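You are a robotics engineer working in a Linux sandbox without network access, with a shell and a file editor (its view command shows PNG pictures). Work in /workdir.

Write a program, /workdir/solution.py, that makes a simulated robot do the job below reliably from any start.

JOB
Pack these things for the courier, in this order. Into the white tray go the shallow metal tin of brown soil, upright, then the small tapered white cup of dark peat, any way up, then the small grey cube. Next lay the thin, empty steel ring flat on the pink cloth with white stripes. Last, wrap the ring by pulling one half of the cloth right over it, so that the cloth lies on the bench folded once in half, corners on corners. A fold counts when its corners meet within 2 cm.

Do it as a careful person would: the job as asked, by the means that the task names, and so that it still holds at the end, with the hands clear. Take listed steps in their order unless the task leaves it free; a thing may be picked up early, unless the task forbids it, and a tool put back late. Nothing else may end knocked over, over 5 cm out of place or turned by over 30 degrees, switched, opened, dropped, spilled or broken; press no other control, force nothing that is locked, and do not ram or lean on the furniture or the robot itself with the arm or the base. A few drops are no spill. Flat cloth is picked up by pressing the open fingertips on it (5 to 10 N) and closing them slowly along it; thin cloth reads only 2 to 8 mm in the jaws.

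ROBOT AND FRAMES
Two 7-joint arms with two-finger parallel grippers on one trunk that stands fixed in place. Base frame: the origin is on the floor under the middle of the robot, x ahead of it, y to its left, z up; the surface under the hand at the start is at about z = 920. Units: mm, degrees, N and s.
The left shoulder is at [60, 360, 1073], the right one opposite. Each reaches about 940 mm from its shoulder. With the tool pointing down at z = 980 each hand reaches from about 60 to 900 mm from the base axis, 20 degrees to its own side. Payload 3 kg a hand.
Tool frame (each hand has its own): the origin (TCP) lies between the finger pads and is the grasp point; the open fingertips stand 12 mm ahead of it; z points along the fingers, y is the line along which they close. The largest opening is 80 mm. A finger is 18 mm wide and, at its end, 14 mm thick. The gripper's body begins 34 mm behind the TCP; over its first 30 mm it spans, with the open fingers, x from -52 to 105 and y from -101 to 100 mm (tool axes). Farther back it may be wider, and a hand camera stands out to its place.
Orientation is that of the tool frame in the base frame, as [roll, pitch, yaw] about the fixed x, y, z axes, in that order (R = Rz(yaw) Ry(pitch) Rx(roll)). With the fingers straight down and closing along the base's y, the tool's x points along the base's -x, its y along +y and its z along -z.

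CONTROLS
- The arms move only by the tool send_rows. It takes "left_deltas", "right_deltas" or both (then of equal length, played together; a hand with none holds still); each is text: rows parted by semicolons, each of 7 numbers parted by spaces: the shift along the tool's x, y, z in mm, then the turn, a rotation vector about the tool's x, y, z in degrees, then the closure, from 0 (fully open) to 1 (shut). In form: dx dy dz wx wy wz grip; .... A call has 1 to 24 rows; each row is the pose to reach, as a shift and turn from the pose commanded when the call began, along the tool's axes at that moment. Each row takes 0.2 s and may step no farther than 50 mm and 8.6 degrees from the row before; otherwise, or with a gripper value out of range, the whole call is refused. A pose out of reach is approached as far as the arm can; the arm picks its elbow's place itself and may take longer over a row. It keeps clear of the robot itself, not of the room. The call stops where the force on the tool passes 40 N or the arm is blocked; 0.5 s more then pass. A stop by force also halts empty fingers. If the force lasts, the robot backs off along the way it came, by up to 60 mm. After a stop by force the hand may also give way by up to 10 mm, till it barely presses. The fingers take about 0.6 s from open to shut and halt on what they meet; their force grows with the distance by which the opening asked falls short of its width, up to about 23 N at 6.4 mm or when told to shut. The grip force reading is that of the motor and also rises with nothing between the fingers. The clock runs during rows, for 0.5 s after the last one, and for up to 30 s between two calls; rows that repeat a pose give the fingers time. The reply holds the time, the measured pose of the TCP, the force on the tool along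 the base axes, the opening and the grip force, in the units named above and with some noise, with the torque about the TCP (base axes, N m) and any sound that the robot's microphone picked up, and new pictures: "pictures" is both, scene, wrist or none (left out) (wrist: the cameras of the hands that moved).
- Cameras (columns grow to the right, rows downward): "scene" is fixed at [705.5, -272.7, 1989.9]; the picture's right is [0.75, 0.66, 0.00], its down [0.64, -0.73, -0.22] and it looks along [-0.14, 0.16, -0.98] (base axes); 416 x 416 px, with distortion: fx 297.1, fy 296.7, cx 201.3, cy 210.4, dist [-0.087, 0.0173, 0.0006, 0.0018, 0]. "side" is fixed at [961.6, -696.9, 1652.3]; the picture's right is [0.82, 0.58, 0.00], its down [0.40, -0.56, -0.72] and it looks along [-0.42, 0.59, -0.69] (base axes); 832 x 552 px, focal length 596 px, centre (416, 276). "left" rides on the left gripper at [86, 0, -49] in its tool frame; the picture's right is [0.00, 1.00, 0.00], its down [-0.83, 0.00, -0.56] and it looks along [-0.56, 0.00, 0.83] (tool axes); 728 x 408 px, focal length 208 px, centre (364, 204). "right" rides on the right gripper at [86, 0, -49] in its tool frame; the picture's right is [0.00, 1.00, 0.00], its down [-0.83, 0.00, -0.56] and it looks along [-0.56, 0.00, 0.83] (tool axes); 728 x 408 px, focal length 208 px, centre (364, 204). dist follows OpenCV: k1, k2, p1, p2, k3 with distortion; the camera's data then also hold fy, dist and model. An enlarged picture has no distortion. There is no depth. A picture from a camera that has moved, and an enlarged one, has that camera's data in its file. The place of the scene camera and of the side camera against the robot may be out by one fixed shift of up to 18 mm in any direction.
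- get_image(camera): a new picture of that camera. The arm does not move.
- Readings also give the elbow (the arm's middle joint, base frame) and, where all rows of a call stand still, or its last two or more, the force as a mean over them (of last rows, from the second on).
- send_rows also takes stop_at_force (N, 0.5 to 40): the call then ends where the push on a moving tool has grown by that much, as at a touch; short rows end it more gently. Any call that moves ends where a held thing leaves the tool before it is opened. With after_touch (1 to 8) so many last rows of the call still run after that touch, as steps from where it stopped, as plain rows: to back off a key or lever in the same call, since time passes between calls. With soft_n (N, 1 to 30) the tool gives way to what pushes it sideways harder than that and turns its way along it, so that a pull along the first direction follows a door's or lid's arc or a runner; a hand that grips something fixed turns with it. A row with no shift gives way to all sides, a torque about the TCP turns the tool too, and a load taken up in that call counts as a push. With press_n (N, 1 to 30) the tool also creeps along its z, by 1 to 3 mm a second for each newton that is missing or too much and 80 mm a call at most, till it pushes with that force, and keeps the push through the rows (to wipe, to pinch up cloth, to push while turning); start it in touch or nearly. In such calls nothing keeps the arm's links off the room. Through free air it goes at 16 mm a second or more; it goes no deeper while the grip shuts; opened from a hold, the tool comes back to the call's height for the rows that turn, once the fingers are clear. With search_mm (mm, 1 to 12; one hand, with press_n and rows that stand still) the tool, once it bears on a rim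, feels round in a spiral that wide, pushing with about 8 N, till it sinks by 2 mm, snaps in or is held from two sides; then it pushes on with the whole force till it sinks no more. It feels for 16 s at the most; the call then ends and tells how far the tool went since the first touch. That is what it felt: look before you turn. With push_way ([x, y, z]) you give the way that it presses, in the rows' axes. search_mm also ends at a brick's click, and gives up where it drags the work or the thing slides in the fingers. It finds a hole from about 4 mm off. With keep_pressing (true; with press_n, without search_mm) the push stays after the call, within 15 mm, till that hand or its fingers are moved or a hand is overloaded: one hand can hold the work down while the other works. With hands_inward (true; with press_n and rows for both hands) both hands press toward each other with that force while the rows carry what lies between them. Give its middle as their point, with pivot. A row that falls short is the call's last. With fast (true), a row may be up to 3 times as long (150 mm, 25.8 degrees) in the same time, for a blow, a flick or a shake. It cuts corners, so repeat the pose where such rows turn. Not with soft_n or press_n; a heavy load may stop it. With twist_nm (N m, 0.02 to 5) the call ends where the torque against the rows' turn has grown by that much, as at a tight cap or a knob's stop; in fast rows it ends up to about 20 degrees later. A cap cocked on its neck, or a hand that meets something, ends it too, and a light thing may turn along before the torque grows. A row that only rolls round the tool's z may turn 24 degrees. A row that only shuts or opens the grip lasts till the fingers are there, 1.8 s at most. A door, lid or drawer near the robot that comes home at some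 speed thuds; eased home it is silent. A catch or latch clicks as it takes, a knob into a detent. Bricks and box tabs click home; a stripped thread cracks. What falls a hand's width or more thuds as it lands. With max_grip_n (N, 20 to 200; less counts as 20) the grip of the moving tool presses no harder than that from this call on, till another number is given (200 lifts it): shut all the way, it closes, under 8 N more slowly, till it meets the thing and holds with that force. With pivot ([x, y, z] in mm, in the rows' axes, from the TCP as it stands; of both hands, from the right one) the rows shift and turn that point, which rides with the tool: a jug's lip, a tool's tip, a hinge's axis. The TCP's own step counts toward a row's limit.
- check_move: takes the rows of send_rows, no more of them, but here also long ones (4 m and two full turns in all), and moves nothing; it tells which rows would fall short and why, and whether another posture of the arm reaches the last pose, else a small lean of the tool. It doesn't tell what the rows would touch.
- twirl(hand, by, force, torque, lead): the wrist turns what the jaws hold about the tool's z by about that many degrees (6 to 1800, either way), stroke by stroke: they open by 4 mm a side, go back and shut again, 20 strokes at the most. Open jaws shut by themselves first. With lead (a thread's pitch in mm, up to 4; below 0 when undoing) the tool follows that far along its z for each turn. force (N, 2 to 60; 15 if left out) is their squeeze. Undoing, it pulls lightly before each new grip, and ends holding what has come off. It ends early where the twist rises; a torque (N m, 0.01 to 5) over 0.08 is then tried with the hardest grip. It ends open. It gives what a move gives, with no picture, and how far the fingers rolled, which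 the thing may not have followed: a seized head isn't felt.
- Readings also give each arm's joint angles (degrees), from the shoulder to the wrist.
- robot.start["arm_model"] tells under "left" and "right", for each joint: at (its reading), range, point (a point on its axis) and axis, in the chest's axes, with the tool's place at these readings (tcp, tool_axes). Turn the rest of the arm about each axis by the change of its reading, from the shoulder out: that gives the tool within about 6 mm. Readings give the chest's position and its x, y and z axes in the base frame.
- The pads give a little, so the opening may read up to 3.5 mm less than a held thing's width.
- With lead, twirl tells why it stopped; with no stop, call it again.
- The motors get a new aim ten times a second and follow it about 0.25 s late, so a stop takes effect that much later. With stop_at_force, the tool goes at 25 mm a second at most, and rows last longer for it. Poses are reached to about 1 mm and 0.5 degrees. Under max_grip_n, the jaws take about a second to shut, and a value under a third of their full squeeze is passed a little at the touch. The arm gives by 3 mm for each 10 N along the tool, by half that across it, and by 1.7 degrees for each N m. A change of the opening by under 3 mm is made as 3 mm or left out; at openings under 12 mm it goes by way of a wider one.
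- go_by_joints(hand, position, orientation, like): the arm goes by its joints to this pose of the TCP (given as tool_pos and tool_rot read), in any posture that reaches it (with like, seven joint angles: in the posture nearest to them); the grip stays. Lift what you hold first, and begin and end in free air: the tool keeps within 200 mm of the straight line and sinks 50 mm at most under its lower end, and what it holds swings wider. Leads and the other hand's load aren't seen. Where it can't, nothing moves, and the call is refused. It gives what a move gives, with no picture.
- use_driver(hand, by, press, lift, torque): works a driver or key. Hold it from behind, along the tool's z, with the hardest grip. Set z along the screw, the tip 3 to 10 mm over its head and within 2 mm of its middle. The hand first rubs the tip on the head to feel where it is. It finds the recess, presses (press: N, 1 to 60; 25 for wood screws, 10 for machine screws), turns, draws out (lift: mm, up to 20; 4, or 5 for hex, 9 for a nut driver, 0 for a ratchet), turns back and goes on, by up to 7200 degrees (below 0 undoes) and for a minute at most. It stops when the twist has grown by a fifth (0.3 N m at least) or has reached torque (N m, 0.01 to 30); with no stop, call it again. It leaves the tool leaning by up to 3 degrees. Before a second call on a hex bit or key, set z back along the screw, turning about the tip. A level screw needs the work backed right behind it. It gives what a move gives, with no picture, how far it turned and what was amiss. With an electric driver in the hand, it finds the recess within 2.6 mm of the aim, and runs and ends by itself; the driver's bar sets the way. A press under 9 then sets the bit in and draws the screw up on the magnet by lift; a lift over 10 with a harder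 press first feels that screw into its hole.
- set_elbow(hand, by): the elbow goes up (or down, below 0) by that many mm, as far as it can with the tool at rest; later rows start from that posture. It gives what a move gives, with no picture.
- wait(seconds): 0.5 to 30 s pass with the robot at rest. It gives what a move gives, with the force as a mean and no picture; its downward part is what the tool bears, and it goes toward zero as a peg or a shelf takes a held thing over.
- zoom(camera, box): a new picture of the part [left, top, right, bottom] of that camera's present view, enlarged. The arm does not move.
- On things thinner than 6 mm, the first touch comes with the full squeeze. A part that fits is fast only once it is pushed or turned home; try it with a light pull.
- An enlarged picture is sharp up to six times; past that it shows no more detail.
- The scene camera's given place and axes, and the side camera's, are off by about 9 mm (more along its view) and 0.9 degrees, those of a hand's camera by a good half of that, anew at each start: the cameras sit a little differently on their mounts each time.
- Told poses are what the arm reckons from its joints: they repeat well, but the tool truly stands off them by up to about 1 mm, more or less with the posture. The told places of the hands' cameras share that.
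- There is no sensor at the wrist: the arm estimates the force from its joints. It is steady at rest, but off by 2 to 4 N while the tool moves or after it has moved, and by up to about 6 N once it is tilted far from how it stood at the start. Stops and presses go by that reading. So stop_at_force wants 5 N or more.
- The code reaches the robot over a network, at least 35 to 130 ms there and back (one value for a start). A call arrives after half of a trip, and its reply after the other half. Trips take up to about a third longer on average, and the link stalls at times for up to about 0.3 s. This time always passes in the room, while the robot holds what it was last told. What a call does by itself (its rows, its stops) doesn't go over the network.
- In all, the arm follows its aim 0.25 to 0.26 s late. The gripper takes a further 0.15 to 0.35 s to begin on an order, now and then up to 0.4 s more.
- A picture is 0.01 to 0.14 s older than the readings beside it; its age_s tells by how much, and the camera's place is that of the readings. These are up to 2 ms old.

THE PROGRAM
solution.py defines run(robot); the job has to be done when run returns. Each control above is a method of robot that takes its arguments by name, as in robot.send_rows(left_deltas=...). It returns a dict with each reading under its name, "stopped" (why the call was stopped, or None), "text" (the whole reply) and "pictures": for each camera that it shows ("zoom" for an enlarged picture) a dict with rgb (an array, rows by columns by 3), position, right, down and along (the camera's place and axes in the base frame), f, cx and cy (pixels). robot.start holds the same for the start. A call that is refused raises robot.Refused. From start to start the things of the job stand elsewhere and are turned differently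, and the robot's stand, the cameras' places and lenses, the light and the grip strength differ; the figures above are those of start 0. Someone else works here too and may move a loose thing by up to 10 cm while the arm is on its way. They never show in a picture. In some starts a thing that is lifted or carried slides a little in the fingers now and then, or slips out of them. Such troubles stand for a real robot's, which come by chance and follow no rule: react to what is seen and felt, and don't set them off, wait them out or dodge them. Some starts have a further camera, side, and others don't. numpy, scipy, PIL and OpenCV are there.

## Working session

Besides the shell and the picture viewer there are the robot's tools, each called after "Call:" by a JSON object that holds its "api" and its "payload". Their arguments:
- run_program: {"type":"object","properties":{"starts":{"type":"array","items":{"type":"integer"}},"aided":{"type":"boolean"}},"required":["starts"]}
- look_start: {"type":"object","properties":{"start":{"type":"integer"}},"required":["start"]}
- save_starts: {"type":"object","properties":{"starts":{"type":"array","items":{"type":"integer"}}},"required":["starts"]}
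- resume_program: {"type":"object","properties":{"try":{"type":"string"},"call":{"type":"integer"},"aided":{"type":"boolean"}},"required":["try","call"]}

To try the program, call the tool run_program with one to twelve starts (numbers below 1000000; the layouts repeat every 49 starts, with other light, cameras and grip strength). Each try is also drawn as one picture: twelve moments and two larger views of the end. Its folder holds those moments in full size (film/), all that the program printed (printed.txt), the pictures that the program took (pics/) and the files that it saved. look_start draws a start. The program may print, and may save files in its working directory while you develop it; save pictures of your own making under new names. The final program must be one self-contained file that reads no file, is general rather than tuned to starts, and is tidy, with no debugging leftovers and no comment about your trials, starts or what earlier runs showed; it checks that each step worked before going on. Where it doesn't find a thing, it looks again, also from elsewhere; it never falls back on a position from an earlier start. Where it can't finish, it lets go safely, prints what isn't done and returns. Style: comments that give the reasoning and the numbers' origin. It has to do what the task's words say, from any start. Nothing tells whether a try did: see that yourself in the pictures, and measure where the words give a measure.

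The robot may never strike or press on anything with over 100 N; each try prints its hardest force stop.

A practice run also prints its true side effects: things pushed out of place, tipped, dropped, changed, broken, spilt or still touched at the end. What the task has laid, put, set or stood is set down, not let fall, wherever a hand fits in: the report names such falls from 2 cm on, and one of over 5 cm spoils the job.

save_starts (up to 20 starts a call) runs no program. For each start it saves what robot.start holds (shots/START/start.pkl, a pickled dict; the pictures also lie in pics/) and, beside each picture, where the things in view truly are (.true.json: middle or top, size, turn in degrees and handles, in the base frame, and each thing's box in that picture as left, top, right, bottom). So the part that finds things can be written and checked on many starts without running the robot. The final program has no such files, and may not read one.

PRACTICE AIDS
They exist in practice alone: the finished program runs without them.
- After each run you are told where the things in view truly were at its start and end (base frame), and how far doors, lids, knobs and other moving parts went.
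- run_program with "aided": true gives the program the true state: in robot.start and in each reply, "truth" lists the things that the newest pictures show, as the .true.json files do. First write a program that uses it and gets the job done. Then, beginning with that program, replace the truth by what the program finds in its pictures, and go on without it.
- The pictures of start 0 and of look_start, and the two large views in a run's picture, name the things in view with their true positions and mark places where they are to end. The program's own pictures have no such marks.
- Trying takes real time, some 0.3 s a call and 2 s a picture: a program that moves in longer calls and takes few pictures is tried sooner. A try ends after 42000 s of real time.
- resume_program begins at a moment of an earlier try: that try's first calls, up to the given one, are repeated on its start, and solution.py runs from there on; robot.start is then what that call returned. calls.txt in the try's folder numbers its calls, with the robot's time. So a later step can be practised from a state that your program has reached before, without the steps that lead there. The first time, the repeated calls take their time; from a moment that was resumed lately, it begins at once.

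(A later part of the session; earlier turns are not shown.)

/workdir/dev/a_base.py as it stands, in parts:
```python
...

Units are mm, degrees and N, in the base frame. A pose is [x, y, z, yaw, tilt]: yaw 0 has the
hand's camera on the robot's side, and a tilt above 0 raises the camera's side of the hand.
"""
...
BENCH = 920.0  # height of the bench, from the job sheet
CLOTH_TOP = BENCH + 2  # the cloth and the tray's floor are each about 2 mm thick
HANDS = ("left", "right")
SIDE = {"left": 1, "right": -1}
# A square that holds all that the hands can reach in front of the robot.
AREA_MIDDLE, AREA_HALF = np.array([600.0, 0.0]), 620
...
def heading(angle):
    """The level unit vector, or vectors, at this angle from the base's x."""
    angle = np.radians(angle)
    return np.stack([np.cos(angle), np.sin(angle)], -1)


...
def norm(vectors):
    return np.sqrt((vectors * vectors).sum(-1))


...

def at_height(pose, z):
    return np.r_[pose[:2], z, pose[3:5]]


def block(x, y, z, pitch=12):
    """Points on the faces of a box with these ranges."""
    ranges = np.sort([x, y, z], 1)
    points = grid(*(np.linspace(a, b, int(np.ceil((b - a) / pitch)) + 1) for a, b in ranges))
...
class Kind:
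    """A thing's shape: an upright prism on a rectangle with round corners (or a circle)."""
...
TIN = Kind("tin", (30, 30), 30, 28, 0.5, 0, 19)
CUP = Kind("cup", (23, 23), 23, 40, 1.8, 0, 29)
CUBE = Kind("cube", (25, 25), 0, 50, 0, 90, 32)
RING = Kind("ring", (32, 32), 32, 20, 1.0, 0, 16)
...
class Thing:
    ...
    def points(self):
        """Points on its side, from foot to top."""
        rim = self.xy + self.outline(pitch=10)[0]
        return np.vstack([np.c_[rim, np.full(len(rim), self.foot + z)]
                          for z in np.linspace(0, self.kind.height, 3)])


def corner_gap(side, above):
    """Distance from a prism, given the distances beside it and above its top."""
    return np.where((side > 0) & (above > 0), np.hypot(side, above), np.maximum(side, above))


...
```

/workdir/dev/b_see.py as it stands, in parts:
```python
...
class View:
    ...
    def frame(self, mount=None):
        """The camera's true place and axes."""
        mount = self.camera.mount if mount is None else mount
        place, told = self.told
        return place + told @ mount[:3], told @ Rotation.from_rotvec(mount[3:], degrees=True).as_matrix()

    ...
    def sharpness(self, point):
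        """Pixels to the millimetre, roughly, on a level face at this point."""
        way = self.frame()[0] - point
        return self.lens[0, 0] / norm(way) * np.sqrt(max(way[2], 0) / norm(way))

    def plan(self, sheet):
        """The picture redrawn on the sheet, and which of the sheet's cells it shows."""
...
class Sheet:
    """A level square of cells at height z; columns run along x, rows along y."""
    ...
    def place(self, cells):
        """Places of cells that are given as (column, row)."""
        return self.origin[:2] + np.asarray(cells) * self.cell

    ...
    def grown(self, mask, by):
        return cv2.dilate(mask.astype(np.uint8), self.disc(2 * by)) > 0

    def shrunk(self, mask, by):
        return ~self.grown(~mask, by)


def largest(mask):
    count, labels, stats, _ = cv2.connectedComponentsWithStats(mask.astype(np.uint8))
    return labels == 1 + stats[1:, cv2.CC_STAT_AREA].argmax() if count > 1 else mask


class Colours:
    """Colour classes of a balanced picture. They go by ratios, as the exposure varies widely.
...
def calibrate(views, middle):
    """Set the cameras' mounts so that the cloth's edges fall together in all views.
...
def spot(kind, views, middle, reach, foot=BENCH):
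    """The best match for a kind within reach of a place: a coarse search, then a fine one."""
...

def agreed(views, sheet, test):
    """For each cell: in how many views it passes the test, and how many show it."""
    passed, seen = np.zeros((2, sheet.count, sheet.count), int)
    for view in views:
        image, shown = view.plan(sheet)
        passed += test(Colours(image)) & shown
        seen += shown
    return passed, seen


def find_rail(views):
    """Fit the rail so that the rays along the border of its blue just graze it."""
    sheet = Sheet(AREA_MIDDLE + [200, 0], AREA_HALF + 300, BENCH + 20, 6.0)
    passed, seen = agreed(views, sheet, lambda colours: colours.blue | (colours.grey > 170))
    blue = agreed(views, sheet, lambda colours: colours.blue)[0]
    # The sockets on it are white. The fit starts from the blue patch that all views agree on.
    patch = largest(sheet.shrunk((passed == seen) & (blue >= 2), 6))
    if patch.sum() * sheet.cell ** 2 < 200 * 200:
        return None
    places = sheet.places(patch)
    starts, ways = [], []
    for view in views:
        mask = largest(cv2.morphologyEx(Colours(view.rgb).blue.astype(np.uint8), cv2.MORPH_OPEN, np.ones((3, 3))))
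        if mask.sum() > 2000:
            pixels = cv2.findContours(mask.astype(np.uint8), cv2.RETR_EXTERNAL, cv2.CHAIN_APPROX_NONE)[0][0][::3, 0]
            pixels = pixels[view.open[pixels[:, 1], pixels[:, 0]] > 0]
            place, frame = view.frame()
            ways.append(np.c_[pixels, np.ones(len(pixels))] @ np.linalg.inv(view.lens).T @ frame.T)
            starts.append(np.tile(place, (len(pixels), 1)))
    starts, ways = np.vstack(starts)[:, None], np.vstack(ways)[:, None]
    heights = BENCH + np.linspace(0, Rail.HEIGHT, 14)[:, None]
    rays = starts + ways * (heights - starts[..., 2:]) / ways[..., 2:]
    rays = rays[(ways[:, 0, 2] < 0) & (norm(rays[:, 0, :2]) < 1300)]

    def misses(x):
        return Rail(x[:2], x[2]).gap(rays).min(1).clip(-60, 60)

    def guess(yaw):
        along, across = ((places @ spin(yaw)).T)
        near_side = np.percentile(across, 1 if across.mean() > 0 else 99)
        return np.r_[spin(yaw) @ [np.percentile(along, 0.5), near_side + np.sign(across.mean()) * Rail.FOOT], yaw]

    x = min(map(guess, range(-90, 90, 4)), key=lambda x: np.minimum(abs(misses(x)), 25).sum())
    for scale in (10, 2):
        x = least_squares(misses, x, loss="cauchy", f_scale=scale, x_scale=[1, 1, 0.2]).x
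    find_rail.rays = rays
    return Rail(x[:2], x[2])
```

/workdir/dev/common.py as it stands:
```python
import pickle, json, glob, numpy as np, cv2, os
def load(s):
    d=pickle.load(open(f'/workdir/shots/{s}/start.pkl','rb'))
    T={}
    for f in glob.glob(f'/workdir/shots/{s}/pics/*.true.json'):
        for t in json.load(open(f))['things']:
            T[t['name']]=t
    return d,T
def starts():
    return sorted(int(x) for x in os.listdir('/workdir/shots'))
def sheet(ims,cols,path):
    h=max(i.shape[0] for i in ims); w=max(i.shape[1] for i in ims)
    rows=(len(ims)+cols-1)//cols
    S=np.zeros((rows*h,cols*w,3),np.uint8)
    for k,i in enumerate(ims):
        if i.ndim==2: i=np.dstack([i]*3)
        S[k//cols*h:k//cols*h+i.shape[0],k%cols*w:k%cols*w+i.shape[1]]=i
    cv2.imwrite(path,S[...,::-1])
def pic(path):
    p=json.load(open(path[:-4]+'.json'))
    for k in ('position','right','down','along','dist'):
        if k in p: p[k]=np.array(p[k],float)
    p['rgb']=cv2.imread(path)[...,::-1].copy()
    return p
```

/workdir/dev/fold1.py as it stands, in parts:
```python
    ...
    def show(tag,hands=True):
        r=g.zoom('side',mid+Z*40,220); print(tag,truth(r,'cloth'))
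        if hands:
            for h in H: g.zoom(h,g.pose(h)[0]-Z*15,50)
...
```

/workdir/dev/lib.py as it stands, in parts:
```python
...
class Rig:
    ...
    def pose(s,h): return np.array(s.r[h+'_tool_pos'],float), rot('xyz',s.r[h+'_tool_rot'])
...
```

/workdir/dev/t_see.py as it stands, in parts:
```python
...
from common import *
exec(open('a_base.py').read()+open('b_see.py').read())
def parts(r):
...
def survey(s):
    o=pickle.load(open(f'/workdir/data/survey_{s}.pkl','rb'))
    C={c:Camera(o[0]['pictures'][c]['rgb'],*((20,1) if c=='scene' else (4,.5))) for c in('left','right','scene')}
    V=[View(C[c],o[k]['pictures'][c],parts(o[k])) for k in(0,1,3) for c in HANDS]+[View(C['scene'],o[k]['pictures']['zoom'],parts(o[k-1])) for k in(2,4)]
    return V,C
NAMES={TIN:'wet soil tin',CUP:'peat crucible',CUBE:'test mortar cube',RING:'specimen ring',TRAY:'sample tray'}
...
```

```bash
cd /workdir/dev
python - <<'E'
s=open('a_base.py').read()
s=s.replace('''Units are mm, degrees and N, in the base frame. A pose is [x, y, z, yaw, tilt]: yaw 0 has the
hand's camera on the robot's side, and a tilt above 0 raises the camera's side of the hand.''','''Units are mm, degrees and N, in the base frame. A pose is [x, y, z, yaw, tilt, opening]: yaw 0
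has the hand's camera on the robot's side, and a tilt above 0 raises the camera's side.''')
s=s.replace('''def at_height(pose, z):
    return np.r_[pose[:2], z, pose[3:5]]
''','''def at_height(pose, z):
    return np.r_[pose[:2], z, pose[3:]]


def opened(pose, opening):
    return np.r_[pose[:5], opening]
''')
s=s.replace('CUP = Kind("cup", (23, 23), 23, 40, 1.8, 0, 29)','CUP = Kind("cup", (23, 23), 23, 40, 1.8, 0, 31)')
s=s.replace('CUBE = Kind("cube", (25, 25), 0, 50, 0, 90, 32)','CUBE = Kind("cube", (25, 25), 0, 50, 0, 90, 35)')
s+='''
class Clutter:
    """Things that are none of the job's: a patch of the bench, all taken as of one height."""

    def __init__(self, sheet, patch, height):
        self.sheet, self.height = sheet, height
        self.distance = sheet.cell * cv2.distanceTransform((~patch).astype(np.uint8), cv2.DIST_L2, 5)

    def gap(self, points):
        cells = ((points[..., :2] - self.sheet.origin[:2]) / self.sheet.cell).round().astype(int)
        cells = cells.clip(0, self.sheet.count - 1)
        side = np.minimum(self.distance[cells[..., 1], cells[..., 0]], 1000)
        return corner_gap(side, points[..., 2] - BENCH - self.height)


class Column:
    """An arm's own base and shoulder, which stand within 100 mm of its first axis."""

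    def __init__(self, hand):
        self.xy = SHOULDER[hand][:2]

    def gap(self, points):
        return norm(points[..., :2] - self.xy) - 100


'''
s=s.replace('''# A square that holds''','''SHOULDER = {hand: np.array([60.0, 360 * SIDE[hand], 1073]) for hand in HANDS}
# A square that holds''')
open('a_base.py','w').write(s)

s=open('b_see.py').read()
s=s.replace("    find_rail.rays = rays\n","")
s=s.replace('''def agreed(views, sheet, test):
    """For each cell: in how many views it passes the test, and how many show it."""
    passed, seen = np.zeros((2, sheet.count, sheet.count), int)
    for view in views:
        image, shown = view.plan(sheet)
        passed += test(Colours(image)) & shown
        seen += shown
    return passed, seen
''','''def agreed(views, sheet, test):
    """For each cell: in how many views it passes the test, and how many show it."""
    passed, seen = np.zeros((2, sheet.count, sheet.count), int)
    for view in views:
        image, shown = view.plan(sheet)
        passed += test(Colours(image)) & shown
        seen += shown
    return passed, seen


def cloth_patch(views, sheet):
    """The cells that the cloth covers, by the vote of the views, and the cells that they show."""
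    votes = np.zeros((sheet.count, sheet.count))
    seen = np.zeros(votes.shape, bool)
    for view in views:
        image, shown = view.plan(sheet)
        colours = Colours(image)
        pink = sheet.grown(sheet.shrunk(colours.pink & shown, 4), 4)
        if pink.any():
            # The stripes, one of them along an edge, are under 12 mm wide; white that is wider
            # than that is a glare or the tray.
            white = (colours.grey > 0.65 * np.median(colours.grey[pink])) & ~pink
            white &= ~sheet.grown(sheet.shrunk(white, 8), 10) & sheet.grown(pink, 12)
            weight = min(view.sharpness(np.r_[sheet.middle, sheet.z]), 1.5) ** 2
            votes += weight * shown * np.where(pink | white, 1, -1)
            seen |= shown
    patch = sheet.shrunk(sheet.grown(votes > 0, 3), 3)
    return largest(sheet.grown(sheet.shrunk(patch, 2), 2)), seen


def farthest(places, way):
    """The place that lies farthest along this way."""
    reach = places @ way / norm(way)
    return places[reach > reach.max() - 2].mean(0)


def cloth_corners(views, middle, half=280, cell=1.5):
    """The four corners of the cloth's outline, anticlockwise; None if no cloth is seen."""
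    sheet = Sheet(middle, half, CLOTH_TOP, cell)
    places = sheet.places(cloth_patch(views, sheet)[0])
    if len(places) * cell ** 2 < 130 * 130:  # more than a pink card
        return None
    yaw = cv2.minAreaRect(places.astype(np.float32))[2]
    return np.array([farthest(places, heading(yaw + 45 + 90 * i)) for i in range(4)])


def find_clutter(views, known):
    """Bags, bungs and the like (up to 30 mm high), and wooden things (the stamp: 80 mm)."""
    def patch(height, test):
        sheet = Sheet(AREA_MIDDLE, AREA_HALF, BENCH + height, 4.0)
        passed, seen = agreed(views, sheet, test)
        cells = np.dstack([sheet.place(np.indices(seen.shape).T), np.full(seen.shape, BENCH)])
        apart = np.all([near(cells) > 25 for near in known], 0)
        # A glare lies elsewhere in each view, so only real things pass in nearly all of them.
        return sheet, sheet.grown(sheet.shrunk((passed >= 0.8 * seen) & (seen > 2) & apart, 4), 10)

    return [Clutter(*patch(10, lambda colours: colours.warm | (colours.grey > 160) & ~colours.pink), 30),
            Clutter(*patch(50, lambda colours: colours.warm), 80)]
''')
s=s.rstrip('\n')+'\n\n\n'
open('b_see.py','w').write(s)
E
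cat > t_cloth.py <<'E'
from t_see import *
ims=[]
for s in (0,5,6,16,28,32,34,'34b',39):
    V,C=survey(s); T=load(str(s).strip('b'))[1]
    K=np.array(T['dish cloth']['own_corners'])[:,:2]
    t=time.time(); c0=cloth_corners(V[:2]+V[6:7],AREA_MIDDLE,AREA_HALF,3); t0=time.time()-t
    calibrate(V,c0.mean(0))
    t=time.time(); c=cloth_corners(V,c0.mean(0)); t1=time.time()-t
    e=np.array([c[norm(c-k).argmin()]-k for k in K])
    print(s,'rough',c0.mean(0)-K.mean(0),'fine',e.ravel().round(1),'%.2f %.2f'%(t0,t1))
    things=[spot(k,V,T[n]['centre'],20) for k,n in NAMES.items()]; rail=find_rail(V[:6])
    cl=find_clutter(V,[t.beside for t in things]+[rail.gap,lambda p:norm(p[...,:2]-c.mean(0))-200])
    sh=cl[0].sheet
    P=[v.plan(sh) for v in V]
    A=np.array([np.where(m[...,None],i,np.nan) for i,m in P],np.float32)
    im=np.nan_to_num(np.nanmedian(A,0)).astype(np.uint8)
    for q,col in zip(cl,((0,255,0),(255,255,0))): im[(q.distance>0)&(q.distance<6)]=col
    ims.append(cv2.resize(np.ascontiguousarray(im.transpose(1,0,2)[::-1,::-1]),None,fx=1.3,fy=1.3))
sheet(ims,3,'../view/a.png')
E
python t_cloth.py 2>&1 | grep -v -i 'warn\|nanmed'
```

```text
0 rough [ 16.88 -15.12] fine [ 1.1 -1.4  4.8 -0.3  0.2  1.7  0.4 -0.9] 0.04 0.08
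5 rough [8. 8.] fine [ 1.9 -2.2  0.2  1.4 -2.4  2.2 -0.7 -0.9] 0.04 0.07
6 rough [-4.25 -0.75] fine [ 0.9 -3.2  2.2 -0.1 -0.5 -0.3 -1.  -0.2] 0.07 0.09
16 rough [-13.5   -0.62] fine [ 0.2 -2.4  1.9 -0.6 -0.2  0.8 -0.7 -1.5] 0.06 0.08
28 rough [ -8.88 -17.12] fine [ 3.8 -4.1  4.3  0.3  1.7  1.1  0.4 -3.6] 0.04 0.09
32 rough [-9.25 -8.25] fine [ 0.4 -1.7  0.2  1.4 -0.9  1.2 -0.7  0.6] 0.04 0.09
34 rough [-10.25  -9.25] fine [ 1.5 -1.8  0.7 -0.1 -0.4  0.7 -0.2 -0.9] 0.08 0.09
34b rough [14.88 -2.88] fine [ 1.1 -1.4 -0.4  1.1  0.1  0.6  0.2  0.2] 0.04 0.07
39 rough [-4.12  1.38] fine [ 1.1 -0.6  2.1  1.9 -0.9  1.9 -0.8 -0.1] 0.04 0.07
```

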